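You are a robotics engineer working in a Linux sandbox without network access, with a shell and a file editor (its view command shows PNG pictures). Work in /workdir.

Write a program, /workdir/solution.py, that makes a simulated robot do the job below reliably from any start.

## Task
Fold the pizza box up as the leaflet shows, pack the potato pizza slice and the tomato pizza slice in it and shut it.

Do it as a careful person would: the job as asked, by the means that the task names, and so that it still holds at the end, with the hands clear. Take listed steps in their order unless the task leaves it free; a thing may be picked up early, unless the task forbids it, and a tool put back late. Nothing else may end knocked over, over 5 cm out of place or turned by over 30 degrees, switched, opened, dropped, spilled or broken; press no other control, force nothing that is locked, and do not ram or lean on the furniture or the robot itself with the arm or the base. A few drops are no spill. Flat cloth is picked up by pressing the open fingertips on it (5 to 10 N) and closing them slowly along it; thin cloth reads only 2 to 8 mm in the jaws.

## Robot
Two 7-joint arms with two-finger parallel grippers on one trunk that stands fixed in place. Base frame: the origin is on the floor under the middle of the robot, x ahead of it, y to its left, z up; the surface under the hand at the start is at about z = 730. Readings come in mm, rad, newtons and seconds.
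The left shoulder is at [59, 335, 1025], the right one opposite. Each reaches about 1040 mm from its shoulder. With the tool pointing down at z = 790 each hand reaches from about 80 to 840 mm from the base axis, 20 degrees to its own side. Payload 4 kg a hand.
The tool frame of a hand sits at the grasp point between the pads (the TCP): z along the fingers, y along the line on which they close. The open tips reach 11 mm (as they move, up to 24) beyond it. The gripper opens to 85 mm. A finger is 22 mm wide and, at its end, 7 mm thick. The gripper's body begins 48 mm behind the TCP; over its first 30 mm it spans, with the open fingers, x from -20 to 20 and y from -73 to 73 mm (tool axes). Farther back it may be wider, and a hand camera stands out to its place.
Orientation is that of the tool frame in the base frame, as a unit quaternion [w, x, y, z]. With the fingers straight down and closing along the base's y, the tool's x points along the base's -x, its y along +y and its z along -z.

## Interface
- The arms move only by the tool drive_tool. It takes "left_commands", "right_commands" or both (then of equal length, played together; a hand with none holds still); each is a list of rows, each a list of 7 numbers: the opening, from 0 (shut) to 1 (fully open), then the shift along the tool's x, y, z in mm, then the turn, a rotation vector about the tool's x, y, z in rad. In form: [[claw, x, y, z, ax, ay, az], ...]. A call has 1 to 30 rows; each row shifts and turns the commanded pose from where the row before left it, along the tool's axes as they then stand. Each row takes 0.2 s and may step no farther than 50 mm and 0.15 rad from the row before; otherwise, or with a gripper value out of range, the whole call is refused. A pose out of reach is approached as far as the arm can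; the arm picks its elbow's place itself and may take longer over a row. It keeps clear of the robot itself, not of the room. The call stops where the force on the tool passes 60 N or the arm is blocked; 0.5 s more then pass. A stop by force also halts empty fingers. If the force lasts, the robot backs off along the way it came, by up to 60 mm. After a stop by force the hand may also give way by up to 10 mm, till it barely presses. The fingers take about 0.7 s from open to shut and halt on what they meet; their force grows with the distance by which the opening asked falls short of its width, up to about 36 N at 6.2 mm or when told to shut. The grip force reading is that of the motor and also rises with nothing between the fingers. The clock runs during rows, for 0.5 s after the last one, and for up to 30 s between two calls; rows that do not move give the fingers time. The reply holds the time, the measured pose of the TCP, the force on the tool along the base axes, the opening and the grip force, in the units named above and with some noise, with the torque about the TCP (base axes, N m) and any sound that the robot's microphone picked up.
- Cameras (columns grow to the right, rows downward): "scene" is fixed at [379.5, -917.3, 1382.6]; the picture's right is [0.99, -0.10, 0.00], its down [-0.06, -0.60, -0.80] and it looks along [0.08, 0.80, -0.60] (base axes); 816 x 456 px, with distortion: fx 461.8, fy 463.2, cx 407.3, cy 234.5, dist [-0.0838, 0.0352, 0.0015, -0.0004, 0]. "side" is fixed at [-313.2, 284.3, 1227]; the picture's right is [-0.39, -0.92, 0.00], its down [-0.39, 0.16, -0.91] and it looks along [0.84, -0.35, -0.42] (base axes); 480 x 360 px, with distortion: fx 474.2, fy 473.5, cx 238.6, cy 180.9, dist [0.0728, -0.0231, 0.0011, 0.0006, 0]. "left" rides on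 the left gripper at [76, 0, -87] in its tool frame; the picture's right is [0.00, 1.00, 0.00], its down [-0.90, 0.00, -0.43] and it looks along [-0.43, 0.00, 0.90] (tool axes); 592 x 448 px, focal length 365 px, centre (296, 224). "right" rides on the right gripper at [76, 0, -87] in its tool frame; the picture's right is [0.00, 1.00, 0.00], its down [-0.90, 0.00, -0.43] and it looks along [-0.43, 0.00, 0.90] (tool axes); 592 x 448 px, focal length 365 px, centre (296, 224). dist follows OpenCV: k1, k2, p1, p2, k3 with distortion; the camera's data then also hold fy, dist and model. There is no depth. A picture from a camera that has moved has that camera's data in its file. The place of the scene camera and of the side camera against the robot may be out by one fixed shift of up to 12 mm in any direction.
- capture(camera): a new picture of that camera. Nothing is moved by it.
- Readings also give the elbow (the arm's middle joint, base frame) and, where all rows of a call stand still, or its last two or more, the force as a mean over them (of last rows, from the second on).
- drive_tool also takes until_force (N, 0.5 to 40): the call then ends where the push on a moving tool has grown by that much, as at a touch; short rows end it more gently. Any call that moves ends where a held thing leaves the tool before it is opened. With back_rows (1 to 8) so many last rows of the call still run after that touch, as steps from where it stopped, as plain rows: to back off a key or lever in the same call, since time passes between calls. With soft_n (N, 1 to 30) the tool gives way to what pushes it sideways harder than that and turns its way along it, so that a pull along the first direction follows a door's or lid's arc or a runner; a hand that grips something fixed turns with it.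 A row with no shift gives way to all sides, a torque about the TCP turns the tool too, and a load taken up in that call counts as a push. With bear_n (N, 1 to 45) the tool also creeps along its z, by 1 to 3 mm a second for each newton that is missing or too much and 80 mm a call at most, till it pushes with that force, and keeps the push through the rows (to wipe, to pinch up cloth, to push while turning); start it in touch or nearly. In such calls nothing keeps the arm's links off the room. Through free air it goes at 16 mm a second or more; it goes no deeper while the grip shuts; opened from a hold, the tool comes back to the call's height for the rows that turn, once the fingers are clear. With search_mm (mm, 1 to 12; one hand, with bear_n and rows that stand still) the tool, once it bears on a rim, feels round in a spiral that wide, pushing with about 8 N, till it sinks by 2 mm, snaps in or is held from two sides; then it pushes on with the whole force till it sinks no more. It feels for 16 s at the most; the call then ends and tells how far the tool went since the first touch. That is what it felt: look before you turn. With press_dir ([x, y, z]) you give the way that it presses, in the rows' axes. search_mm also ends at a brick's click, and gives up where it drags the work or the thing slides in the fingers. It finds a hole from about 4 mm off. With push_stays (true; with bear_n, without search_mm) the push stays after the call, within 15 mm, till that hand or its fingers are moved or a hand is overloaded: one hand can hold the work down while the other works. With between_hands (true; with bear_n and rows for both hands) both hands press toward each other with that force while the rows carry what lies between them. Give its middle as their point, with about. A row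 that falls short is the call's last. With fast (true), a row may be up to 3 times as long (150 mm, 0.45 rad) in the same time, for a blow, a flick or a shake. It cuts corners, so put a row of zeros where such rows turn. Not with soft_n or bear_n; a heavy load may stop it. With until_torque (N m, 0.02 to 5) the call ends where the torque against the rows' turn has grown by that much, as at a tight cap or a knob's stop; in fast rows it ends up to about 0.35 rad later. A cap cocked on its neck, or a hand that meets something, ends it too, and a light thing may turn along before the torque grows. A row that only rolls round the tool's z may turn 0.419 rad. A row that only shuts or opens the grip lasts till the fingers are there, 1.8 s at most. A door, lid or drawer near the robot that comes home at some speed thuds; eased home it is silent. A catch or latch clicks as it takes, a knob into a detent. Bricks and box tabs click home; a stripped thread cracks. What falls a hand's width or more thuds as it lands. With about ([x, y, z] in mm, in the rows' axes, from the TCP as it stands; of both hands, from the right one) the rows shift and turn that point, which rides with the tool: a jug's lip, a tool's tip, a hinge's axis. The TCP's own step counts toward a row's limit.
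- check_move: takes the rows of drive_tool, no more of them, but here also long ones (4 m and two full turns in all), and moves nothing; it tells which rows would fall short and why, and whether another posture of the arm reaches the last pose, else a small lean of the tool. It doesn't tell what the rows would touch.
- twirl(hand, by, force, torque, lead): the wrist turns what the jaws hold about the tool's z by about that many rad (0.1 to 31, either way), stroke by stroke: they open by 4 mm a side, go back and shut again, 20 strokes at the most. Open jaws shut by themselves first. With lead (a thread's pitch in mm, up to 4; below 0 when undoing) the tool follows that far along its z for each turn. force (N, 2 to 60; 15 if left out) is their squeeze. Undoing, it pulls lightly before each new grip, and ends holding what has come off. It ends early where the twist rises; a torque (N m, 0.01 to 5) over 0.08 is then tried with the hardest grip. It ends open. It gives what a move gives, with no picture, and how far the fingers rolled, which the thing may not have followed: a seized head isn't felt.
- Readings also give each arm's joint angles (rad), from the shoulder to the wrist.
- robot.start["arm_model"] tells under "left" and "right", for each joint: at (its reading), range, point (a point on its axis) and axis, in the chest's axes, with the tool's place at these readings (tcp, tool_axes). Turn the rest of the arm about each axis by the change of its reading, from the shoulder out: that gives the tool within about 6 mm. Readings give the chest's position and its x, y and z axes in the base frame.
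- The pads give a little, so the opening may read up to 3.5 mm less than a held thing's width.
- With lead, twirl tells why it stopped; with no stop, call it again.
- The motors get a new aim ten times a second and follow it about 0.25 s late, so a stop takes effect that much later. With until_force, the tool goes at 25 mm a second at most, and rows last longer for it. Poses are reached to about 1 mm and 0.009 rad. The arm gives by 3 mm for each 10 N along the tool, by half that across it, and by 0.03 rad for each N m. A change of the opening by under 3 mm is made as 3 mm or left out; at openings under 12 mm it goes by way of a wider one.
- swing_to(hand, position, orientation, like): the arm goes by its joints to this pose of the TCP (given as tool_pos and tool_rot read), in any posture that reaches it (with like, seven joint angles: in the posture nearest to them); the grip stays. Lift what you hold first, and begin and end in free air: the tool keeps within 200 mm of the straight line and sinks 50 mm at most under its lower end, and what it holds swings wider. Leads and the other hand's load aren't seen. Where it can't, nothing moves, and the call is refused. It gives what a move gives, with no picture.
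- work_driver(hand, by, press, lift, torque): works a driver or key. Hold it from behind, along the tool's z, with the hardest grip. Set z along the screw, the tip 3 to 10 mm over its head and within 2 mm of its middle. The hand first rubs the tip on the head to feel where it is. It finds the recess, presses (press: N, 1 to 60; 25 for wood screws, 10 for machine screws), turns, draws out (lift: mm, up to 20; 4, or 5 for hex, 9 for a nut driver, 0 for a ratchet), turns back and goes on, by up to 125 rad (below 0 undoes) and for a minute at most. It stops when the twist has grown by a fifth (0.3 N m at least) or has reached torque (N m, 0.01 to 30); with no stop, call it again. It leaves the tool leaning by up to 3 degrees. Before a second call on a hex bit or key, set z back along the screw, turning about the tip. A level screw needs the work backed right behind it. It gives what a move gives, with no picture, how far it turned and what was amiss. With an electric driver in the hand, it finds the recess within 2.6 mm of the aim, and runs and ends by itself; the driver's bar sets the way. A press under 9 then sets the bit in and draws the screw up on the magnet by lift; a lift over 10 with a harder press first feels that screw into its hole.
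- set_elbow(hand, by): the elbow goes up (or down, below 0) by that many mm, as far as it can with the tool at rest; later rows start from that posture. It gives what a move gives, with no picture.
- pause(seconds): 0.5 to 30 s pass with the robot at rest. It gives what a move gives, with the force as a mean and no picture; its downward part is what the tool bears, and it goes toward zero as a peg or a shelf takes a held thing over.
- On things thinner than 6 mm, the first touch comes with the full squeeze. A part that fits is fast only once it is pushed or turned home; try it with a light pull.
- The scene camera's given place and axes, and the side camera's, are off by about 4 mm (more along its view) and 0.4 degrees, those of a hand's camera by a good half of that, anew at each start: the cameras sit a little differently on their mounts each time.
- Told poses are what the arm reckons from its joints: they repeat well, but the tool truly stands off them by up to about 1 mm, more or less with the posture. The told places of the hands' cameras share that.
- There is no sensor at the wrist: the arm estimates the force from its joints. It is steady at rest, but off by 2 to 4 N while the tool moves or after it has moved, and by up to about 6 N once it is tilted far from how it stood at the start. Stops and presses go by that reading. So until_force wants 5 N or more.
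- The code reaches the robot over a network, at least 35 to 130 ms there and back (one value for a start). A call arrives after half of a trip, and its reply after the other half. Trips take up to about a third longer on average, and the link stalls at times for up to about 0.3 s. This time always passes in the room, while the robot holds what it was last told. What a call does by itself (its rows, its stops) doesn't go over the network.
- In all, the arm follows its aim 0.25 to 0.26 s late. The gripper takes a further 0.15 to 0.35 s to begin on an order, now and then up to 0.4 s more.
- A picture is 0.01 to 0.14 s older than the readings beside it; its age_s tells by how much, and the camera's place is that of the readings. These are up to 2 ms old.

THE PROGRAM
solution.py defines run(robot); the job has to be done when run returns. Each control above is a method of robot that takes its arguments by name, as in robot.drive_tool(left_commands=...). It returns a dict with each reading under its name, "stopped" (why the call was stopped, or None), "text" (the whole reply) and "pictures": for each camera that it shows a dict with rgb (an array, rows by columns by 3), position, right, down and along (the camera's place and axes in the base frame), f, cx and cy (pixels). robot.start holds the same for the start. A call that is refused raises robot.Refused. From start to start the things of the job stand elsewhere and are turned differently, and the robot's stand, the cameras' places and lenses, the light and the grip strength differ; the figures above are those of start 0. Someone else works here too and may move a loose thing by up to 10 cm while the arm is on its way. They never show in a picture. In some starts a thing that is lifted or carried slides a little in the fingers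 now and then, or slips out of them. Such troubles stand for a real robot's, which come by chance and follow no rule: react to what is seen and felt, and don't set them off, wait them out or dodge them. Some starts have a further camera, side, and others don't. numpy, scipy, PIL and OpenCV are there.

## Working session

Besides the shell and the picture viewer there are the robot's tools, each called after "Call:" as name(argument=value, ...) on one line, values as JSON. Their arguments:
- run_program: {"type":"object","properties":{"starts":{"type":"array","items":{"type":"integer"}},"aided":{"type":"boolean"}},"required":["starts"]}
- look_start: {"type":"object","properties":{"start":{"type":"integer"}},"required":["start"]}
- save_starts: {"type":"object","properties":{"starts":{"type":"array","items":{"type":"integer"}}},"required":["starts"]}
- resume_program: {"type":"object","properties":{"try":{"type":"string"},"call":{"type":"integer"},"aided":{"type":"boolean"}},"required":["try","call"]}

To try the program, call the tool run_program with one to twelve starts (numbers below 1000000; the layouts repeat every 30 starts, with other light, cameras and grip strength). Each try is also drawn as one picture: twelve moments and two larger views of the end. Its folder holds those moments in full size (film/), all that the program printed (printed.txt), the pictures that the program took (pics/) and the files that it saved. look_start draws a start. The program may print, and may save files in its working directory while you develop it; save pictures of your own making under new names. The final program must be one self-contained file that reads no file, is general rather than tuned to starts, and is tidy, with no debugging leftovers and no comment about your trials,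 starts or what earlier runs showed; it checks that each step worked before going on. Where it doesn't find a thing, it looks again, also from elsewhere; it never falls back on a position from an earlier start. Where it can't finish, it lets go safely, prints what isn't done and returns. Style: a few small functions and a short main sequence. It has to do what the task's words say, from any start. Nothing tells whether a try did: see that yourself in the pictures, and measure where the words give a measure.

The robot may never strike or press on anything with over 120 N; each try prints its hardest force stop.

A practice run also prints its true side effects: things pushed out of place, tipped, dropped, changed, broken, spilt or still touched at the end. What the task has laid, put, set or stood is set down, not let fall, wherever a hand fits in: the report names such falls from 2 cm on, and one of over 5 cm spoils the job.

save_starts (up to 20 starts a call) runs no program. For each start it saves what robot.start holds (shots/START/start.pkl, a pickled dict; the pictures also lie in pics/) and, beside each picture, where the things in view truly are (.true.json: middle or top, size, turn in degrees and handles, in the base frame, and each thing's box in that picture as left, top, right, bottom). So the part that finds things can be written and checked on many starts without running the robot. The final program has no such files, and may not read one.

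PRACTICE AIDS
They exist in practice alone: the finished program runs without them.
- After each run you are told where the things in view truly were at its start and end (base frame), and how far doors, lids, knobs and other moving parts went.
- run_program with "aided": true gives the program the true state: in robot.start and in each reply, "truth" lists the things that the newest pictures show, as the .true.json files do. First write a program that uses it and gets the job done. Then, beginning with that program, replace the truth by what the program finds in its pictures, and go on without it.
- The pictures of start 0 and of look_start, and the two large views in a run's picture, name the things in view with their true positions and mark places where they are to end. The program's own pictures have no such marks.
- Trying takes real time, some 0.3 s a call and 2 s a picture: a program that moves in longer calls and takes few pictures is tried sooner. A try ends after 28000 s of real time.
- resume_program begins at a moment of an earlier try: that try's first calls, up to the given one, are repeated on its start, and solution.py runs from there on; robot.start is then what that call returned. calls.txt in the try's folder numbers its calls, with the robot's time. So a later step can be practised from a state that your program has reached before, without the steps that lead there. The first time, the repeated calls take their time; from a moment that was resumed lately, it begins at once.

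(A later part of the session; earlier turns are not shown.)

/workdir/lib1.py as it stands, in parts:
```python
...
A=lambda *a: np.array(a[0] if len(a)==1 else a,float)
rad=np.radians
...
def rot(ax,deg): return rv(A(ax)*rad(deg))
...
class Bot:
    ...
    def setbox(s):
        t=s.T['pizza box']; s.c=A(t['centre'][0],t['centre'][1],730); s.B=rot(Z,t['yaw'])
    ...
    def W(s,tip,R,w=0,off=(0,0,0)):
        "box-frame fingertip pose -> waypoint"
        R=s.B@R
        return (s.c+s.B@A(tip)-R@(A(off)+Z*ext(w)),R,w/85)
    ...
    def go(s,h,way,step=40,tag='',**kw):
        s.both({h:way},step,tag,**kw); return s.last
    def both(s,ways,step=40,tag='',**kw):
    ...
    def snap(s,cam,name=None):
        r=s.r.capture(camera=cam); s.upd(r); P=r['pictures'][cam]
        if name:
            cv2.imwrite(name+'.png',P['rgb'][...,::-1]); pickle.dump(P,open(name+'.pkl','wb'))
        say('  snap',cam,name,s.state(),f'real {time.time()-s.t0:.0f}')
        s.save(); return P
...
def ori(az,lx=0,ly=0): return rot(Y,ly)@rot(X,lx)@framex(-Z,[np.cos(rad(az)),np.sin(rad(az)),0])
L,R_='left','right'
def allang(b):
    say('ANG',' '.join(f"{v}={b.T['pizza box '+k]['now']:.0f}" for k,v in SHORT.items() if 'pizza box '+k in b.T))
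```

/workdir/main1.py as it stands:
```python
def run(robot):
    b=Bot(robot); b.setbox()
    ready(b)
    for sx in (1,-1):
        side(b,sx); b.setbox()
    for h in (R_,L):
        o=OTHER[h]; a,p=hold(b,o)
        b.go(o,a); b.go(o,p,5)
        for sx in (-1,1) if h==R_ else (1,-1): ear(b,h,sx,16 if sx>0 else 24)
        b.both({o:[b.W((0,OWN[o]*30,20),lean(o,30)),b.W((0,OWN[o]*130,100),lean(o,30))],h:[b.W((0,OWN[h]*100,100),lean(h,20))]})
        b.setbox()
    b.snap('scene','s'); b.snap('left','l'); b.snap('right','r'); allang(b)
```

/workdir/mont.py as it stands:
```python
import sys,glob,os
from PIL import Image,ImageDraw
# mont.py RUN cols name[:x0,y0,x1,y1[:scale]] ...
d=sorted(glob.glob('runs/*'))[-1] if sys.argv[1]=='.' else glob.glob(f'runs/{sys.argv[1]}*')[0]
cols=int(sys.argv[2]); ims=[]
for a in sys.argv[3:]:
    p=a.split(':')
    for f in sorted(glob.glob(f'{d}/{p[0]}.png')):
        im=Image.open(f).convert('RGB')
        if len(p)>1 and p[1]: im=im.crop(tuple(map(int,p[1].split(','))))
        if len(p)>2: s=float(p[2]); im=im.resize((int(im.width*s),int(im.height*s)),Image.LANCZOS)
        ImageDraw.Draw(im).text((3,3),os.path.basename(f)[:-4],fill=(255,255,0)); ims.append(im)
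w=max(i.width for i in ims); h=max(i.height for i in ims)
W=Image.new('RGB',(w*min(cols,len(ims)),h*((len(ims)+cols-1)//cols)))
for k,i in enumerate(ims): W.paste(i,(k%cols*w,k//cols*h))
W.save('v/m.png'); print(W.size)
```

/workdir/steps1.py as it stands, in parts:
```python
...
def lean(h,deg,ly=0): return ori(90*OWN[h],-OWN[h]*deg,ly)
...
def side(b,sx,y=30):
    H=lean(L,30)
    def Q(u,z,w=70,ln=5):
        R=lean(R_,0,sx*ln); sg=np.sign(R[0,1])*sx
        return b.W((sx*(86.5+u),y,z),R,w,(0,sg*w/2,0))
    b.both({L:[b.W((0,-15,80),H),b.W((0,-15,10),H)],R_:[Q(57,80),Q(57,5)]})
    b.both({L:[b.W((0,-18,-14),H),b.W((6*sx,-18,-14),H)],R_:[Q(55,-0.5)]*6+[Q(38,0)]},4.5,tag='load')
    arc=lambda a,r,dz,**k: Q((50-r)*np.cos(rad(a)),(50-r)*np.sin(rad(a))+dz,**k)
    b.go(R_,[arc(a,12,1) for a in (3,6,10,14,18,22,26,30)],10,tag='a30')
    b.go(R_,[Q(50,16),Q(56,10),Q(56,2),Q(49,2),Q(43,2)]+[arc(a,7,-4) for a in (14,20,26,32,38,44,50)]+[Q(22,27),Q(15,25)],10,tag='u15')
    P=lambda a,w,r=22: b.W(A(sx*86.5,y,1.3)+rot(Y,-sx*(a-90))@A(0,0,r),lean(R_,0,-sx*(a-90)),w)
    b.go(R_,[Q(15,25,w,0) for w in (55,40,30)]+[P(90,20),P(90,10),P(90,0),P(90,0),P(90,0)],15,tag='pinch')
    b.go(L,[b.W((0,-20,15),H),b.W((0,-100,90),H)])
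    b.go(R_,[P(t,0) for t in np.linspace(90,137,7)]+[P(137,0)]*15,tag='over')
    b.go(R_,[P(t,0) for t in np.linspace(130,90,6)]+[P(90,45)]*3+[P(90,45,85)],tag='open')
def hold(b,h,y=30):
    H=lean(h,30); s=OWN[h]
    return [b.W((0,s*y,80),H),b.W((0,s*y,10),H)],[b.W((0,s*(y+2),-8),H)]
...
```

```bash
cd /workdir && python3 - <<'E'
s=open('steps1.py').read()
old=s[s.index("    b.go(R_,[arc(a,12,1)"):s.index("    b.go(L,[b.W((0,-20,15),H)")]
new='''    b.go(R_,[arc(a,11,2) for a in (3,6,10,14,18,22,26,30,34)],10,tag='a30')
    b.go(R_,[Q(50,20),Q(56,12),Q(56,1),Q(50,1),Q(46,2)]+[arc(a,5,-4) for a in (14,20,27,34,42,50)],10,tag='a50')
    b.go(R_,[arc(a,4,-4,w=w,ln=l) for a,w,l in ((58,65,4),(66,55,3),(74,45,2),(82,30,1),(88,16,0))],10,tag='a88')
    P=lambda a,w,r=22: b.W(A(sx*86.5,y,1.3)+rot(Y,-sx*(a-90))@A(0,0,r),lean(R_,0,-sx*(a-90)),w)
    b.go(R_,[P(90,14,30),P(90,14),P(90,0),P(90,0),P(90,0)],15,tag='pinch')
'''
s=s.replace(old,new)
s+='''
def front(b):
    a,p=hold(b,R_,35)
    V=lambda l=0: ori(180,l)
    F=lambda v,z,w=0,l=0: b.W((0,-91.5-v,z),V(l),w,(0,np.sign(V()[1,1])*(w/2+6.5),0))   # back of the inner fingertip
    b.both({R_:a,L:[b.W((0,-150,120),ori(225)),F(112,80),F(112,4)]})
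    b.both({R_:p,L:[F(110,-0.5)]*4+[F(98,0)]},4.5,tag='load')
    arc=lambda a,r,dz=0,**k: F(r*np.cos(rad(a)),r*np.sin(rad(a))+dz,**k)
    b.go(L,[arc(a,98) for a in (1,2.5,5,8,12)],10,tag='a12')
    b.go(L,[arc(a,97) for a in (16,20,24,28,32)],10,tag='a32')
    b.go(L,[F(100,40),F(112,25),F(112,2),F(103,2)],15,tag='reseat')
    b.go(L,[arc(a,101,-10) for a in (12,18,24,30,36)],15,tag='a36')
    b.go(L,[arc(a,99,-12) for a in (44,52,60)],15,tag='a60')
    b.go(L,[F(30,74),F(10,72)],15,tag='v10')
    b.go(L,[F(-15,72)],15,tag='v-15')
    b.snap('scene','f1')
    b.go(L,[F(-32,68),F(-42,60)],15,tag='v-42')
    b.go(L,[F(-46,55,30),F(-46,54,55),F(-46,54,55)],15,tag='open')
    b.snap('scene','f2')
    b.go(L,[F(-46,42,48),F(-42,30,42)],15,tag='down')
    b.go(L,[F(-32,22,30),F(-24,18,20),F(-24,18,20)],15,tag='in')
    b.go(L,[F(-14.3,18,9)]*4,15,tag='in')
    b.go(L,[F(-9.8,18,0)]*4,15,tag='shut')
    b.go(L,[F(-30,18,40)]*4+[F(-30,100,40)],25,tag='open')
'''
open('steps1.py','w').write(s)
m=open('main1.py').read()
m=m.replace("16 if sx>0 else 24","16 if sx>0 else 20").replace("    b.snap('scene','s');","    allang(b); front(b)\n    b.snap('scene','s');")
open('main1.py','w').write(m)
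E
cat lib1.py steps1.py main1.py > solution.py
```

```text
(no output)
```

Call:
run_program(starts=[8], aided=true)

```text
start 8: the program ran to its end; ended at 133 s after 66 calls; force stops 0; side effects: pizza box is still touched; picture: runs/017_start8/film.png
truly, at the start (base frame, mm): pizza box middle [477.0, -117.0, 731.0], turned 177.0 degrees; potato pizza slice middle [441.0, 232.0, 754.0], turned -17.0 degrees; pizza box inside top [477.0, -119.0, 733.0], turned 177.0 degrees; tomato pizza slice middle [526.0, 202.0, 754.0], turned -22.0 degrees; small serving board middle [483.0, 217.0, 736.0], turned -19.0 degrees; pizza box inner wall middle [486.0, 56.0, 731.0], turned to 0.0 degrees (shut 90.0, open 0.0); pizza box left side middle [588.0, -123.0, 731.0], turned to 0.0 degrees (shut 90.0, open 0.0); pizza box back wall middle [471.0, -234.0, 731.0], turned to -0.0 degrees (shut 90.0, open 0.0); pizza box left back ear middle [582.0, -239.0, 731.0], turned to 0.0 degrees (shut 90.0, open 0.0); pizza box wall top middle [484.0, 28.0, 731.0], turned to -0.0 degrees (shut 90.0, open 0.0); pizza box front wall middle [483.0, 0.0, 731.0], turned to -0.0 degrees (shut 90.0, open 0.0); pizza box right side middle [365.0, -111.0, 731.0], turned to 0.0 degrees (shut 90.0, open 0.0); pizza box left front ear middle [594.0, -5.0, 731.0], turned to -0.0 degrees (shut 90.0, open 0.0); pizza box right back ear middle [360.0, -228.0, 731.0], turned to 0.0 degrees (shut 90.0, open 0.0); pizza box lid middle [465.0, -345.0, 731.0], turned to 0.0 degrees (shut 90.0, open 0.0); pizza box right front ear middle [371.0, 6.0, 731.0], turned to -0.0 degrees (shut 90.0, open 0.0)
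truly, at the end (base frame, mm): pizza box middle [480.0, -122.0, 731.0], turned 177.0 degrees; potato pizza slice middle [441.0, 232.0, 754.0], turned -17.0 degrees; pizza box inside top [479.0, -124.0, 733.0], turned 177.0 degrees; tomato pizza slice middle [526.0, 202.0, 754.0], turned -22.0 degrees; pizza box back wall middle [473.0, -239.0, 731.0], turned to 0.2 degrees (shut 90.0, open 0.0); pizza box right back ear middle [407.0, -208.0, 764.0], turned to 87.4 degrees (shut 90.0, open 0.0); pizza box left back ear middle [543.0, -216.0, 764.0], turned to 84.9 degrees (shut 90.0, open 0.0); pizza box left side middle [574.0, -127.0, 755.0], turned to 71.1 degrees (shut 90.0, open 0.0); pizza box right side middle [385.0, -117.0, 755.0], turned to 71.2 degrees (shut 90.0, open 0.0); pizza box right front ear middle [417.0, -29.0, 765.0], turned to 86.6 degrees (shut 90.0, open 0.0); pizza box left front ear middle [551.0, -34.0, 765.0], turned to 84.0 degrees (shut 90.0, open 0.0); pizza box front wall middle [486.0, -5.0, 732.0], turned to 0.6 degrees (shut 90.0, open 0.0); pizza box wall top middle [487.0, 23.0, 732.0], turned to -0.7 degrees (shut 90.0, open 0.0); pizza box inner wall middle [489.0, 51.0, 732.0], turned to -0.5 degrees (shut 90.0, open 0.0); pizza box lid middle [467.0, -350.0, 732.0], turned to -0.2 degrees (shut 90.0, open 0.0); pizza box left lid wing middle [569.0, -359.0, 732.0], turned to 0.0 degrees (shut 90.0, open 0.0)
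truly, parts that move: pizza box inner wall turns from 90 (shut) to 0 (open) degrees: 0 at the start, -0.5 to 13.3 on the way, -0.5 at the end; pizza box left side turns from 90 (shut) to 0 (open) degrees: 0 at the start, 0 to 136.5 on the way, 71.1 at the end; pizza box back wall turns from 90 (shut) to 0 (open) degrees: -0 at the start, -0 to 0.2 on the way, 0.2 at the end; pizza box left back ear turns from 90 (shut) to 0 (open) degrees: 0 at the start, -2.9 to 157.6 on the way, 84.9 at the end; pizza box wall top turns from 90 (shut) to 0 (open) degrees: -0 at the start, -0.8 to 14.4 on the way, -0.7 at the end; pizza box front wall turns from 90 (shut) to 0 (open) degrees: -0 at the start, -0 to 16.5 on the way, 0.6 at the end; pizza box right side turns from 90 (shut) to 0 (open) degrees: 0 at the start, 0 to 136.4 on the way, 71.2 at the end; pizza box left front ear turns from 90 (shut) to 0 (open) degrees: -0 at the start, -2.8 to 156.4 on the way, 84 at the end
```

```bash
cd /workdir && cat $(ls -d runs/* | tail -1)/log.txt | cut -c1-240 | grep -v -E '\] (ear|e90|e130) '
```

```text
[5.7] ready L t(0,-170,236) e(0,0,-1) F(-1,-1,0) w0.0 R t(-0,171,237) e(-0,1,0) F(0,1,1) w0.0 |  box=0,0,1 y177
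[8.2]  L t(-1,-15,10) e(-1,-0,-0) F(-1,-3,0) w0.0 R t(109,30,8) e(0,1,0) F(1,0,1) w70.6 |  box=0,0,1 y177
[11.0] load L t(-2,-15,8) e(-7,3,22) F(-2,-5,32) w0.0 R t(97,31,3) e(7,1,-1) F(12,1,2) w72.5 |  box=-2,-0,1 y177
[13.3] a30 R t(91,31,26) e(7,1,-1) F(12,1,1) w72.2 |  box=-2,1,1 y178 RS=28
[16.5] a50 R t(85,30,34) e(5,-0,0) F(9,-1,2) w72.2 |  box=-2,1,1 y178 RS=42
[18.1] a88 R t(82,29,42) e(2,-1,0) F(3,-0,1) w16.8 |  box=-2,1,1 y178 RS=84
[20.0] pinch R t(84,30,25) e(-2,-0,2) F(-2,-0,3) w3.1 |  box=-2,1,1 y178 RS=89
[21.5]  L t(0,-100,90) e(0,0,0) F(-1,-2,-2) w0.0 |  box=-0,2,1 y177
[26.5] over R t(70,30,18) e(-0,0,2) F(1,-1,6) w2.7 |  box=1,2,1 y177 RS=136 RBE=-3 RFE=-3
[29.2] open R t(87,29,88) e(0,-1,2) F(1,0,1) w44.9 |  box=-0,2,1 y177 RS=76 RBE=-1 RFE=-1
[31.2]  L t(0,-15,11) e(-0,0,1) F(-1,-2,-0) w0.0 R t(-109,30,9) e(-0,0,1) F(1,-0,1) w69.8 |  box=0,0,1 y177
[34.0] load L t(-2,-13,8) e(4,5,22) F(14,-9,36) w0.0 R t(-100,32,9) e(-10,2,5) F(-18,0,1) w72.9 |  box=-1,2,1 y176 LS=8
[36.3] a30 R t(-91,32,33) e(-6,2,5) F(-11,2,3) w71.8 |  box=-1,2,1 y176 LS=37
[39.5] a50 R t(-82,29,36) e(-2,-1,2) F(-5,-1,-0) w70.6 |  box=-2,2,1 y176 LS=55
[41.0] a88 R t(-80,29,44) e(-0,-0,2) F(-2,-1,-2) w16.8 |  box=-2,2,1 y176 LS=91
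[43.3] pinch R t(-88,30,27) e(-2,0,4) F(-3,-1,4) w3.1 |  box=-2,2,1 y176 LS=90
[44.7]  L t(1,-100,90) e(1,-0,-0) F(-1,-2,-2) w0.0 |  box=-0,3,1 y177
[50.2] over R t(-71,30,20) e(-0,0,4) F(-1,1,7) w2.7 |  box=-2,3,1 y177 LS=136 LBE=-3 LFE=-3
[53.7] open R t(-86,30,88) e(0,-0,2) F(1,-1,1) w44.9 |  box=-0,1,1 y177 LS=76 LBE=-1 LFE=-1
[55.0]  L t(-0,-30,10) e(-0,0,-0) F(-1,-2,-0) w0.0 |  box=0,0,1 y177
[56.4]  L t(-0,-30,8) e(-0,2,16) F(6,-7,25) w0.0 |  box=0,0,1 y177
[64.2] squeeze R t(-79,61,24) e(0,0,2) F(-1,0,1) w18.7 |  box=-0,1,1 y177 LBE=158 LS=89
[66.5] off R t(-80,99,78) e(-0,0,2) F(1,1,2) w60.5 |  box=-1,2,1 y177 LBE=85 LS=68
[75.1] squeeze R t(80,60,24) e(1,0,2) F(2,1,1) w16.4 |  box=-1,2,1 y177 RBE=163 RS=87
[77.2] off R t(80,98,77) e(0,-0,2) F(1,-1,1) w60.1 |  box=-1,2,1 y177 RBE=88 RS=71
[78.8]  L t(1,-131,100) e(1,-1,0) F(-2,-1,-0) w0.0 R t(-0,101,102) e(-0,1,2) F(1,0,2) w0.0 |  box=-1,1,1 y177
[80.2]  R t(1,30,12) e(0,0,2) F(2,-0,2) w0.0 |  box=0,0,1 y177
[81.5]  R t(1,31,8) e(1,-1,16) F(8,-0,30) w0.0 |  box=0,0,1 y177
[89.8] squeeze L t(80,-60,22) e(1,-0,0) F(0,-0,-0) w16.0 |  box=-1,-0,1 y177 RFE=162 RS=88
[92.7] off L t(80,-99,75) e(0,-0,-1) F(-0,-1,-1) w60.5 |  box=-1,-0,1 y177 RFE=87 RS=71
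[101.1] squeeze L t(-80,-61,22) e(-0,-0,0) F(-0,-1,0) w19.9 |  box=-1,-0,1 y177 LFE=156 LS=89
[103.3] off L t(-80,-99,75) e(-0,-0,-0) F(1,0,-1) w60.1 |  box=-1,-0,1 y177 LFE=84 LS=71
[104.9]  R t(0,131,102) e(0,1,2) F(2,1,2) w0.0 L t(-0,-100,100) e(-0,-0,0) F(0,-2,-2) w0.0 |  box=-1,1,1 y177
ANG LS=71 RS=71 LFE=84 RFE=87 LBE=85 RBE=87 FW=0 WT=-0 IW=-0 BW=0 LID=-0 LW=0 RW=0
[109.2]  R t(1,35,12) e(1,0,2) F(1,0,1) w0.0 L t(-0,-210,5) e(-0,-0,1) F(0,-1,-1) w0.0 |  box=0,0,1 y177
[111.3] load R t(-0,36,8) e(-0,-1,16) F(8,2,30) w0.0 L t(1,-202,1) e(1,-6,1) F(0,-9,0) w0.0 |  box=0,0,1 y177
[112.9] a12 L t(1,-199,20) e(1,-5,0) F(1,-7,0) w0.0 |  box=0,0,1 y177 IW=5 WT=5 FW=6
[114.5] a32 L t(1,-185,52) e(1,-4,1) F(1,-8,0) w0.0 |  box=0,0,1 y177 IW=13 WT=14 FW=16
[117.2] reseat L t(0,-201,3) e(0,-0,1) F(-1,-0,1) w0.0 |  box=0,0,1 y177 IW=-0 WT=-1 FW=1
[118.8] a36 L t(1,-181,50) e(1,-1,0) F(-1,-2,-1) w0.0 |  box=0,0,1 y177
[120.0] a60 L t(0,-148,74) e(0,-0,0) F(0,-1,-1) w0.0 |  box=0,0,1 y177
[121.4] v10 L t(0,-109,72) e(0,-1,0) F(-0,-1,-0) w0.0 |  box=0,0,1 y177
[122.3] v-15 L t(0,-83,71) e(0,0,-1) F(1,-0,0) w0.0 |  box=0,0,1 y177
  snap scene f1  box=0,0,1 y177 real 257
[123.8] v-42 L t(0,-57,60) e(0,-1,-0) F(-0,-1,-0) w0.0 |  box=0,0,1 y177
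[124.9] open L t(0,-80,54) e(0,-1,0) F(-2,-1,0) w55.4 |  box=0,0,1 y177
  snap scene f2  box=0,0,1 y177 real 264
[126.0] down L t(-0,-77,30) e(-0,-0,-0) F(-0,-1,1) w42.1 |  box=0,0,1 y177
[127.2] in L t(0,-84,18) e(0,-0,0) F(-1,1,1) w19.9 |  box=0,0,1 y177
[128.5] in L t(0,-89,18) e(0,-1,0) F(-1,-1,-0) w8.2 |  box=0,0,1 y177
[130.3] shut L t(0,-89,18) e(0,-1,-0) F(-0,-1,-0) w0.0 |  box=0,0,1 y177
[132.5] open L t(1,-88,100) e(1,-0,0) F(0,-1,-1) w40.2 |  box=-1,-0,1 y177
  snap scene s  box=-1,-0,1 y177 real 281
  snap left l  box=-1,-0,1 y177 real 282
  snap right r  box=-1,-0,1 y177 real 283
ANG LS=71 RS=71 LFE=84 RFE=87 LBE=85 RBE=87 FW=1 WT=-1 IW=-0 BW=0 LID=-0 LW=0 RW=0
```

```bash
cd /workdir && grep -n -E ' 10[3-9]\.' runs/017_start8/calls.txt; python3 - <<'E'
s=open('steps1.py').read()
old=s[s.index("    b.go(L,[arc(a,98) for a in (1,2.5"):s.index("    b.snap('scene','f1')")]
new='''    curl=lambda a: F(50+48.5*np.cos(rad(a)),1+48.5*np.sin(rad(a)))
    b.go(L,[curl(a) for a in (2,5,10,15,20,26,32)],10,tag='a32')
    b.go(L,[curl(a) for a in (38,44,50,56)],10,tag='a56')
    b.go(L,[F(95,38),F(112,25),F(112,2),F(103,2)],15,tag='reseat')
    b.go(L,[F(99,6),F(95,17),F(87,33)],15,tag='v87')
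    b.go(L,[F(74,50),F(57,62)],15,tag='v57')
    b.go(L,[F(40,65),F(15,68)],15,tag='v15')
    b.go(L,[F(-5,74),F(-20,76)],15,tag='v-20')
'''
s=s.replace(old,new)
open('steps1.py','w').write(s)
E
cat > main1.py <<'E'
def run(robot):
    b=Bot(robot); b.setbox()
    front(b)
    b.snap('scene','s'); b.snap('left','l'); b.snap('right','r'); allang(b)
E
cat lib1.py steps1.py main1.py > solution.py
```

```text
44:44 103.3 s drive_tool
45:45 104.9 s drive_tool
46:46 109.2 s drive_tool
```

Call:
resume_program(try="017_start8", call=45, aided=true)

```text
start 8: the program ran to its end; ended at 135 s after 21 calls; force stops 0; side effects: pizza box is still touched; picture: runs/018_start8/film.png
truly, at the start (base frame, mm): pizza box middle [477.0, -117.0, 731.0], turned 177.0 degrees; potato pizza slice middle [441.0, 232.0, 754.0], turned -17.0 degrees; pizza box inside top [477.0, -119.0, 733.0], turned 177.0 degrees; tomato pizza slice middle [526.0, 202.0, 754.0], turned -22.0 degrees; small serving board middle [483.0, 217.0, 736.0], turned -19.0 degrees; pizza box inner wall middle [486.0, 56.0, 731.0], turned to 0.0 degrees (shut 90.0, open 0.0); pizza box left side middle [588.0, -123.0, 731.0], turned to 0.0 degrees (shut 90.0, open 0.0); pizza box back wall middle [471.0, -234.0, 731.0], turned to -0.0 degrees (shut 90.0, open 0.0); pizza box left back ear middle [582.0, -239.0, 731.0], turned to 0.0 degrees (shut 90.0, open 0.0); pizza box wall top middle [484.0, 28.0, 731.0], turned to -0.0 degrees (shut 90.0, open 0.0); pizza box front wall middle [483.0, 0.0, 731.0], turned to -0.0 degrees (shut 90.0, open 0.0); pizza box right side middle [365.0, -111.0, 731.0], turned to 0.0 degrees (shut 90.0, open 0.0); pizza box left front ear middle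 [594.0, -5.0, 731.0], turned to -0.0 degrees (shut 90.0, open 0.0); pizza box right back ear middle [360.0, -228.0, 731.0], turned to 0.0 degrees (shut 90.0, open 0.0); pizza box lid middle [465.0, -345.0, 731.0], turned to 0.0 degrees (shut 90.0, open 0.0); pizza box right front ear middle [371.0, 6.0, 731.0], turned to -0.0 degrees (shut 90.0, open 0.0)
truly, at the end (base frame, mm): pizza box middle [478.0, -139.0, 731.0], turned 177.0 degrees; potato pizza slice middle [441.0, 232.0, 754.0], turned -17.0 degrees; pizza box inside top [478.0, -141.0, 733.0], turned 177.0 degrees; tomato pizza slice middle [526.0, 202.0, 754.0], turned -22.0 degrees; pizza box inner wall middle [483.0, -19.0, 801.0], turned to 7.5 degrees (shut 90.0, open 0.0); pizza box wall top middle [483.0, -16.0, 773.0], turned to 40.1 degrees (shut 90.0, open 0.0); pizza box left back ear middle [539.0, -233.0, 762.0], turned to 84.7 degrees (shut 90.0, open 0.0); pizza box right back ear middle [409.0, -226.0, 762.0], turned to 87.2 degrees (shut 90.0, open 0.0); pizza box back wall middle [472.0, -256.0, 731.0], turned to -0.0 degrees (shut 90.0, open 0.0); pizza box left side middle [570.0, -143.0, 756.0], turned to 76.8 degrees (shut 90.0, open 0.0); pizza box right side middle [386.0, -135.0, 756.0], turned to 76.7 degrees (shut 90.0, open 0.0); pizza box front wall middle [483.0, -31.0, 751.0], turned to 50.0 degrees (shut 90.0, open 0.0); pizza box left front ear middle [546.0, -51.0, 763.0], turned to 84.1 degrees (shut 90.0, open 0.0); pizza box right front ear middle [418.0, -46.0, 763.0], turned to 86.6 degrees (shut 90.0, open 0.0); pizza box lid middle [467.0, -367.0, 731.0], turned to 0.0 degrees (shut 90.0, open 0.0); pizza box left lid wing middle [569.0, -375.0, 732.0], turned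 to 0.0 degrees (shut 90.0, open 0.0)
truly, parts that move: pizza box inner wall turns from 90 (shut) to 0 (open) degrees: 0 at the start, 0 to 20.3 on the way, 7.5 at the end; pizza box left side turns from 90 (shut) to 0 (open) degrees: 0 at the start, 0 to 136.5 on the way, 76.8 at the end; pizza box back wall turns from 90 (shut) to 0 (open) degrees: -0 at the start, -0 to 0.2 on the way, -0 at the end; pizza box left back ear turns from 90 (shut) to 0 (open) degrees: 0 at the start, -2.9 to 157.6 on the way, 84.7 at the end; pizza box wall top turns from 90 (shut) to 0 (open) degrees: -0 at the start, -0 to 70.6 on the way, 40.1 at the end; pizza box front wall turns from 90 (shut) to 0 (open) degrees: -0 at the start, -0.1 to 94.4 on the way, 50 at the end; pizza box right side turns from 90 (shut) to 0 (open) degrees: 0 at the start, 0 to 136.4 on the way, 76.7 at the end; pizza box left front ear turns from 90 (shut) to 0 (open) degrees: -0 at the start, -2.8 to 156.4 on the way, 84.1 at the end
```

```bash
cd /workdir && cat $(ls -d runs/* | tail -1)/log.txt | cut -c1-240; python3 mont.py . 2 f1:250,60,620,380:1.6 f2:250,60,620,380:1.6 s:250,60,620,380:1.6 l
```

```text
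resumed from /workdir/runs/017_start8/state.pkl
[109.2]  R t(-0,36,12) e(0,1,2) F(1,-0,2) w0.0 L t(-0,-210,4) e(-0,0,0) F(-1,-2,-1) w0.0 |  box=0,0,1 y177 RBE=87 LBE=85 RS=71 LS=71 LFE=84 RFE=87
[111.3] load R t(-0,36,8) e(-0,-1,16) F(8,-0,30) w0.0 L t(1,-202,1) e(1,-6,1) F(0,-8,1) w0.0 |  box=0,0,1 y177
[113.3] a32 L t(0,-197,26) e(0,-7,-0) F(0,-9,1) w0.0 |  box=0,0,1 y177 IW=9 WT=9 FW=6
[114.6] a56 L t(0,-180,43) e(0,-5,2) F(2,-9,4) w0.0 |  box=0,0,1 y177 IW=20 WT=34 FW=-0
[116.6] reseat L t(0,-207,2) e(0,-5,0) F(0,-8,2) w0.0 |  box=-1,1,1 y177 IW=5 WT=12
[118.0] v87 L t(0,-189,34) e(0,-4,1) F(0,-6,1) w0.0 |  box=-1,1,1 y177 IW=17 WT=32 FW=5
[119.3] v57 L t(0,-157,62) e(1,-2,0) F(-0,-5,0) w0.0 |  box=-1,1,1 y177 IW=19 WT=44 FW=24
[120.7] v15 L t(0,-114,70) e(0,-1,2) F(-1,-4,2) w0.0 |  box=-1,1,1 y177 IW=18 WT=65 FW=43
[122.0] v-20 L t(1,-78,77) e(1,-0,1) F(-1,-2,2) w0.0 |  box=-1,1,1 y177 IW=12 WT=52 FW=76 RFE=88 LFE=88
  snap scene f1  box=-1,1,1 y177 real 35
[123.1] v-42 L t(1,-54,64) e(1,2,4) F(-0,-1,7) w0.0 |  box=-1,1,1 y177 IW=15 WT=56 FW=94 RFE=118 LFE=118 RS=77 LS=77
[124.3] open L t(0,-78,58) e(0,1,4) F(-1,-1,5) w55.8 |  box=-1,1,1 y177 WT=63 IW=18 FW=93 RFE=121 LFE=120 RS=82 LS=82
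  snap scene f2  box=-1,1,1 y177 real 41
[127.0] down L t(-2,-75,37) e(-1,2,6) F(-0,-1,4) w46.0 |  box=-1,2,1 y177 IW=13 FW=92 LFE=108 RFE=110 stopped in row 2 (left hand): the held thing left the tool
[128.1] in L t(-2,-81,34) e(-2,3,15) F(4,-3,28) w34.3 |  box=-1,2,1 y177 WT=65 IW=20 FW=89 LFE=104 RFE=105 LS=83 RS=83
[129.5] in L t(-2,-82,31) e(-2,6,13) F(3,2,24) w32.4 |  box=-1,2,1 y177 WT=70 IW=14 FW=90 LFE=105 RFE=106 LS=85 RS=85
[131.7] shut L t(-2,-82,32) e(-2,6,13) F(-1,-2,2) w32.4 |  box=-1,2,1 y177 stopped in row 1 (left hand): the held thing left the tool
[134.5] open L t(-0,-88,101) e(-0,0,-1) F(-1,-1,0) w49.9 |  box=0,17,1 y177 IW=8 WT=40 LS=77 RS=77 FW=50 LFE=84 RFE=87
  snap scene s  box=0,17,1 y177 real 61
  snap left l  box=0,17,1 y177 real 62
  snap right r  box=0,17,1 y177 real 63
ANG LS=77 RS=77 LFE=84 RFE=87 LBE=85 RBE=87 FW=50 WT=40 IW=8 BW=-0 LID=0 LW=0 RW=0
(1184, 1024)
```

View /workdir/v/m.png

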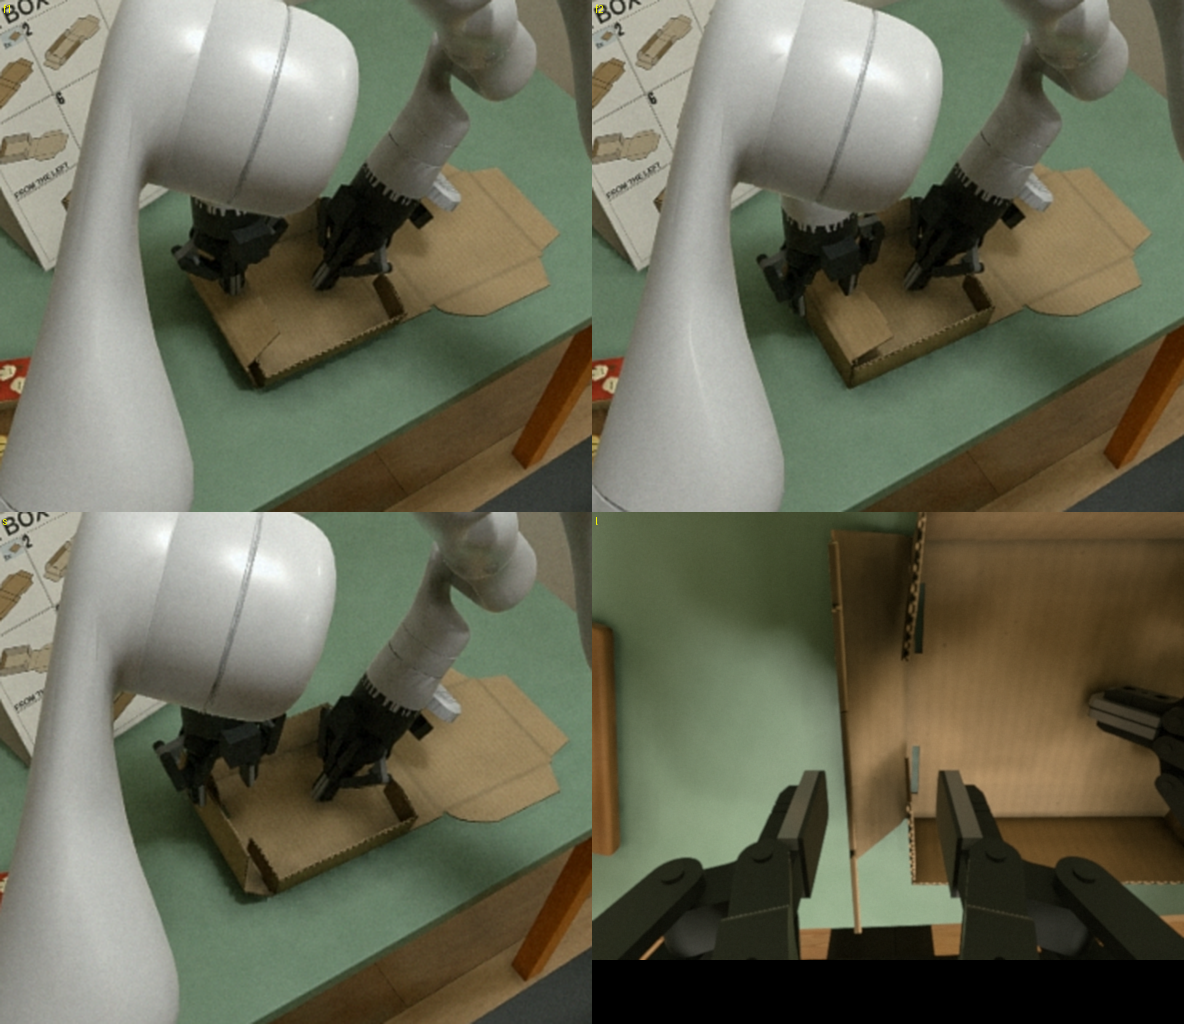

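```bash
cd /workdir && ls runs/018_start8/film; python3 mont.py . 3 'film/0[5-9]*:300,150,500,330:3' 'film/10*:300,150,500,330:3'
```

```text
00_0s.png
01_11s.png
02_22s.png
03_43s.png
04_56s.png
05_69s.png
06_80s.png
07_93s.png
08_105s.png
09_122s.png
10_132s.png
11_135s.png
(1800, 1080)
```

View /workdir/v/m.png

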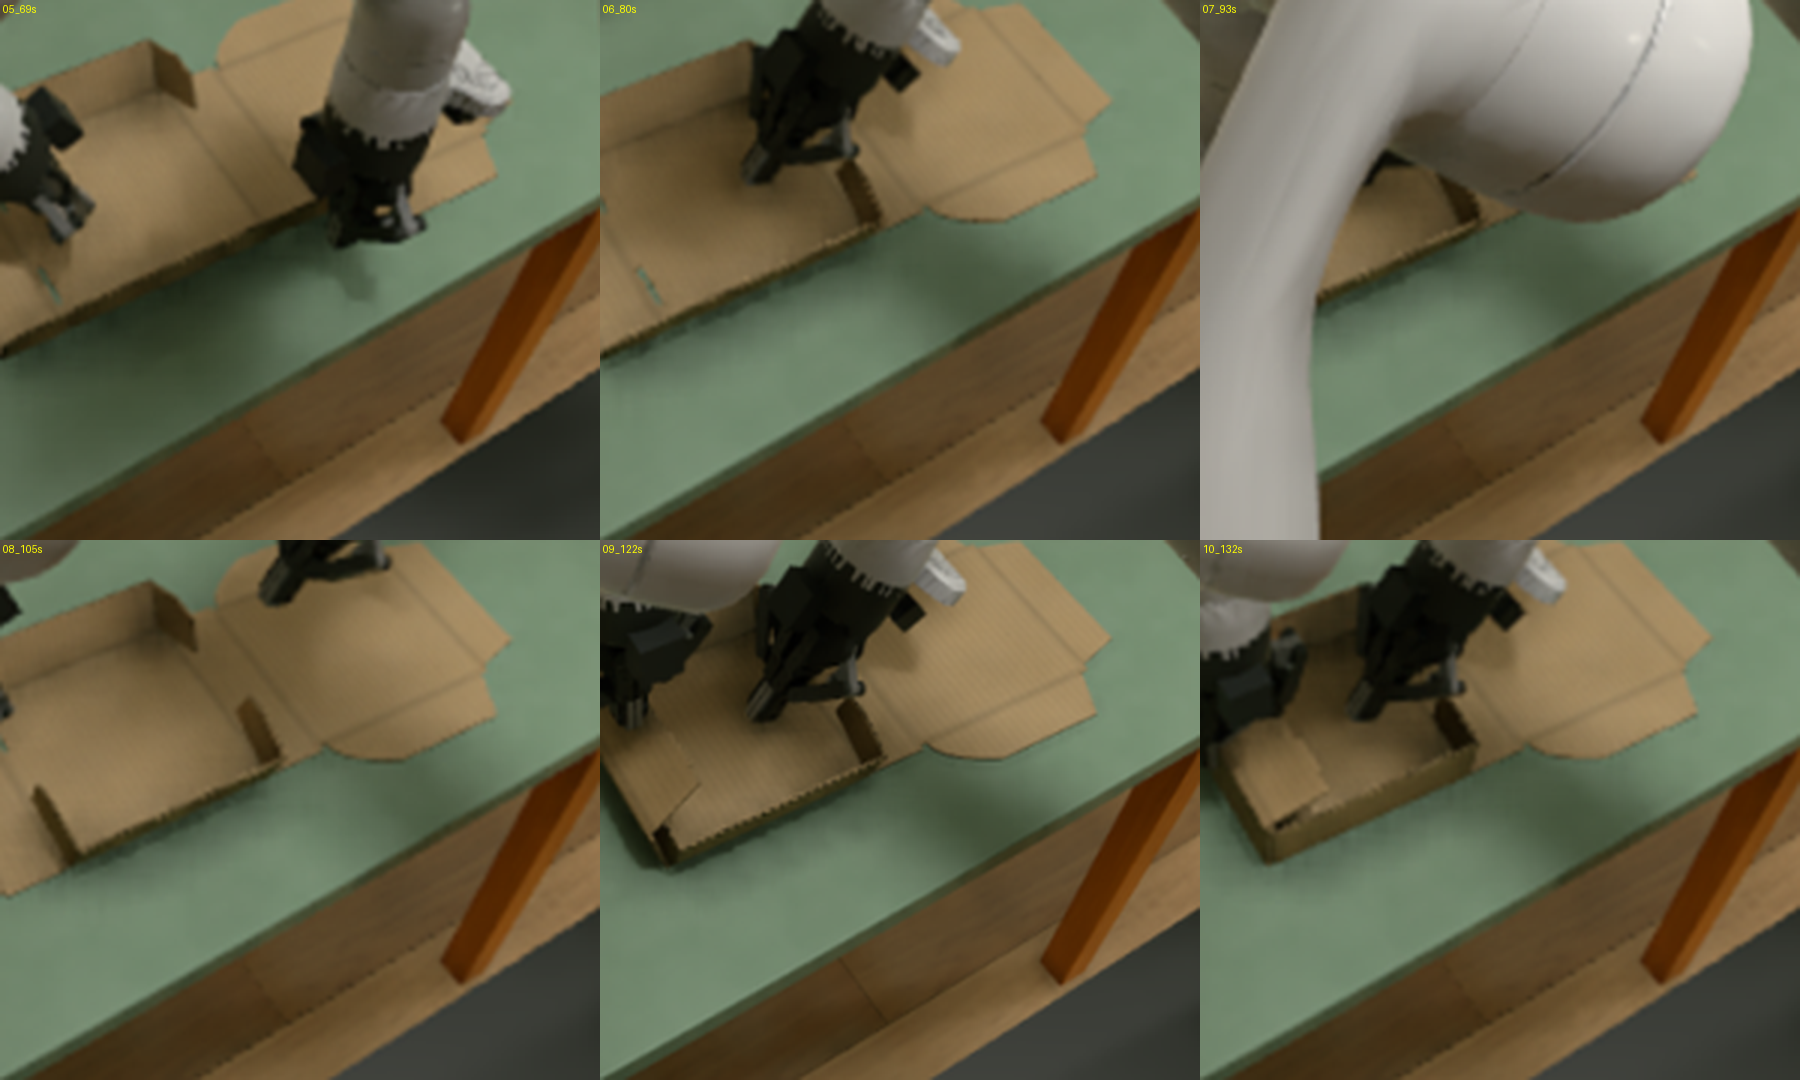

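```bash
cd /workdir && python3 - <<'E'
s=open('steps1.py').read()
old=s[s.index("    b.go(L,[F(95,38)"):]
new='''    b.go(L,[F(95,38),F(112,25),F(112,2),F(106,2),F(102,6),F(97,17),F(88,33),F(75,50),F(57,60),F(40,63),F(15,66),F(0,68)],15,tag='pre')
    b.go(L,[F(30,68),F(75,68)],25,tag='back')
    G=lambda w,z: b.W((0,92,z),lean(R_,0),w)
    b.go(R_,[b.W((0,40,70),lean(R_,20)),G(85,80),G(85,80),G(85,66)])
    b.go(R_,[G(85,58),G(82,54),G(76,50),G(70,46),G(65,42)],tag='ears')
    b.snap('right','r1')
    b.go(R_,[G(62,38),G(62,33)],tag='press')
    b.go(L,[F(40,64),F(15,66),F(-5,72),F(-20,76)],15,tag='v-20')
    b.go(L,[F(-32,68),F(-42,60)],15,tag='v-42'); b.snap('left','l1')
    b.go(L,[F(-44,55,30),F(-44,54,55),F(-44,54,55)],15,tag='open'); b.snap('left','l2')
    b.go(L,[F(-44,48,52),F(-44,42,48)],15,tag='down'); b.snap('left','l3')
    b.go(L,[F(-42,36,44),F(-40,30,40)],15,tag='down'); b.snap('left','l4')
    b.go(L,[F(-32,22,30),F(-24,18,20),F(-24,18,20)],15,tag='in'); b.snap('left','l5')
    b.go(L,[F(-14.3,18,9)]*4,15,tag='in')
    b.go(L,[F(-9.8,18,0)]*4,15,tag='shut')
    b.go(L,[F(-30,18,40)]*4+[F(-30,100,40)],25,tag='open')
    b.go(R_,[G(62,50),G(62,100)],25,tag='off')
'''
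s=s.replace(old,new)
open('steps1.py','w').write(s)
E
cat lib1.py steps1.py main1.py > solution.py
```

```text
(no output)
```

Call:
resume_program(try="017_start8", call=45, aided=true)

```text
start 8: the program ran to its end; ended at 142 s after 28 calls; force stops 0; side effects: none; picture: runs/019_start8/film.png
truly, at the start (base frame, mm): pizza box middle [477.0, -117.0, 731.0], turned 177.0 degrees; potato pizza slice middle [441.0, 232.0, 754.0], turned -17.0 degrees; pizza box inside top [477.0, -119.0, 733.0], turned 177.0 degrees; tomato pizza slice middle [526.0, 202.0, 754.0], turned -22.0 degrees; small serving board middle [483.0, 217.0, 736.0], turned -19.0 degrees; pizza box inner wall middle [486.0, 56.0, 731.0], turned to 0.0 degrees (shut 90.0, open 0.0); pizza box left side middle [588.0, -123.0, 731.0], turned to 0.0 degrees (shut 90.0, open 0.0); pizza box back wall middle [471.0, -234.0, 731.0], turned to -0.0 degrees (shut 90.0, open 0.0); pizza box left back ear middle [582.0, -239.0, 731.0], turned to 0.0 degrees (shut 90.0, open 0.0); pizza box wall top middle [484.0, 28.0, 731.0], turned to -0.0 degrees (shut 90.0, open 0.0); pizza box front wall middle [483.0, 0.0, 731.0], turned to -0.0 degrees (shut 90.0, open 0.0); pizza box right side middle [365.0, -111.0, 731.0], turned to 0.0 degrees (shut 90.0, open 0.0); pizza box left front ear middle [594.0, -5.0, 731.0], turned to -0.0 degrees (shut 90.0, open 0.0); pizza box right back ear middle [360.0, -228.0, 731.0], turned to 0.0 degrees (shut 90.0, open 0.0); pizza box lid middle [465.0, -345.0, 731.0], turned to 0.0 degrees (shut 90.0, open 0.0); pizza box right front ear middle [371.0, 6.0, 731.0], turned to -0.0 degrees (shut 90.0, open 0.0)
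truly, at the end (base frame, mm): pizza box middle [479.0, -124.0, 731.0], turned 177.0 degrees; potato pizza slice middle [441.0, 232.0, 754.0], turned -17.0 degrees; pizza box inside top [479.0, -125.0, 733.0], turned 177.0 degrees; tomato pizza slice middle [526.0, 202.0, 754.0], turned -22.0 degrees; pizza box inner wall middle [488.0, 32.0, 774.0], turned to 6.7 degrees (shut 90.0, open 0.0); pizza box right back ear middle [409.0, -210.0, 762.0], turned to 86.0 degrees (shut 90.0, open 0.0); pizza box right front ear middle [420.0, -30.0, 763.0], turned to 86.6 degrees (shut 90.0, open 0.0); pizza box left back ear middle [539.0, -219.0, 762.0], turned to 83.5 degrees (shut 90.0, open 0.0); pizza box left front ear middle [548.0, -36.0, 762.0], turned to 84.1 degrees (shut 90.0, open 0.0); pizza box wall top middle [487.0, 17.0, 751.0], turned to 33.3 degrees (shut 90.0, open 0.0); pizza box front wall middle [486.0, -9.0, 740.0], turned to 19.1 degrees (shut 90.0, open 0.0); pizza box back wall middle [473.0, -240.0, 732.0], turned to 0.0 degrees (shut 90.0, open 0.0); pizza box right side middle [387.0, -119.0, 756.0], turned to 76.7 degrees (shut 90.0, open 0.0); pizza box left side middle [571.0, -129.0, 756.0], turned to 76.8 degrees (shut 90.0, open 0.0); pizza box lid middle [467.0, -352.0, 732.0], turned to -0.0 degrees (shut 90.0, open 0.0); pizza box right lid wing middle [365.0, -349.0, 732.0], turned to 0.2 degrees (shut 90.0, open 0.0)
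truly, parts that move: pizza box inner wall turns from 90 (shut) to 0 (open) degrees: 0 at the start, 0 to 19.9 on the way, 6.7 at the end; pizza box left side turns from 90 (shut) to 0 (open) degrees: 0 at the start, 0 to 91.2 on the way, 76.8 at the end; pizza box back wall turns from 90 (shut) to 0 (open) degrees: -0 at the start, -0 to 0.2 on the way, 0 at the end; pizza box left back ear turns from 90 (shut) to 0 (open) degrees: 0 at the start, 0 to 85 on the way, 83.5 at the end; pizza box wall top turns from 90 (shut) to 0 (open) degrees: -0 at the start, -0 to 68.7 on the way, 33.3 at the end; pizza box front wall turns from 90 (shut) to 0 (open) degrees: -0 at the start, -0 to 54.3 on the way, 19.1 at the end; pizza box right side turns from 90 (shut) to 0 (open) degrees: 0 at the start, 0 to 92 on the way, 76.7 at the end; pizza box left front ear turns from 90 (shut) to 0 (open) degrees: -0 at the start, -0 to 86.2 on the way, 84.1 at the end
```

```bash
cd /workdir && cat $(ls -d runs/* | tail -1)/log.txt | cut -c1-240 | grep -v snap; python3 mont.py . 3 r1 'l[1-5]'
```

```text
resumed from /workdir/runs/017_start8/state.pkl
[109.2]  R t(0,36,11) e(0,1,1) F(1,0,2) w0.0 L t(-0,-211,4) e(0,-0,0) F(-1,-1,-1) w0.0 |  box=0,0,1 y177 RBE=87 LBE=85 RS=71 LS=71 LFE=84 RFE=87
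[111.3] load R t(-1,36,8) e(-1,-1,16) F(6,1,30) w0.0 L t(1,-202,1) e(1,-6,1) F(0,-8,1) w0.0 |  box=0,0,1 y177
[113.3] a32 L t(1,-197,27) e(1,-7,-0) F(1,-9,1) w0.0 |  box=0,0,1 y177 IW=9 WT=9 FW=6
[114.7] a56 L t(0,-181,42) e(0,-6,1) F(2,-9,4) w0.0 |  box=-1,-0,1 y177 IW=20 WT=33 FW=-0
[119.4] pre L t(1,-99,69) e(1,-0,1) F(-0,-4,3) w0.0 |  box=-1,-0,1 y177 IW=16 WT=69 FW=54
[121.5] back L t(-0,-173,68) e(-0,-0,-0) F(0,-0,0) w0.0 |  box=-1,-0,1 y177 IW=7 WT=33 FW=23
[123.5]  R t(-0,93,68) e(-0,1,2) F(-0,1,2) w85.0 |  box=-0,2,1 y177
[125.0] ears R t(-1,93,45) e(-1,1,4) F(1,-0,5) w61.2 |  box=-0,2,1 y177 RS=86 LS=85
[126.1] press R t(-1,92,39) e(-1,0,6) F(-0,0,9) w62.8 |  box=-0,2,1 y177 FW=19 LS=90 RS=91
[128.8] v-20 L t(-1,-78,76) e(-1,0,-0) F(-1,-2,0) w0.0 |  box=-0,2,1 y177
[130.6] v-42 L t(-0,-56,60) e(-0,-0,0) F(0,-1,-0) w0.0 |  box=-0,2,1 y177
[132.0] open L t(0,-82,54) e(0,-0,0) F(-1,-1,-0) w55.4 |  box=-0,2,1 y177
[133.0] down L t(0,-78,43) e(0,0,1) F(-0,-2,0) w48.0 |  box=-0,2,1 y177 LFE=85
[134.1] down L t(0,-78,31) e(0,0,1) F(-1,-1,1) w40.2 |  box=-0,2,1 y177
[135.3] in L t(1,-84,18) e(1,0,0) F(-1,-1,1) w19.9 |  box=-0,2,1 y177 RFE=88
[136.8] in L t(1,-88,18) e(1,-0,0) F(-1,-0,-0) w8.6 |  box=-0,2,1 y177
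[138.5] shut L t(1,-88,19) e(1,-0,1) F(-1,-0,-0) w0.0 |  box=-0,2,1 y177 LFE=86
[140.7] open L t(1,-88,101) e(1,-0,1) F(-0,-1,-2) w40.2 |  box=-0,2,1 y177
[142.0] off R t(0,93,102) e(0,1,2) F(1,-0,1) w61.2 |  box=-0,2,1 y177 RBE=86 RFE=87 LBE=84 LFE=84 RS=77 LS=77
ANG LS=77 RS=77 LFE=84 RFE=87 LBE=84 RBE=86 FW=19 WT=33 IW=7 BW=0 LID=-0 LW=0 RW=0
(1776, 896)
```

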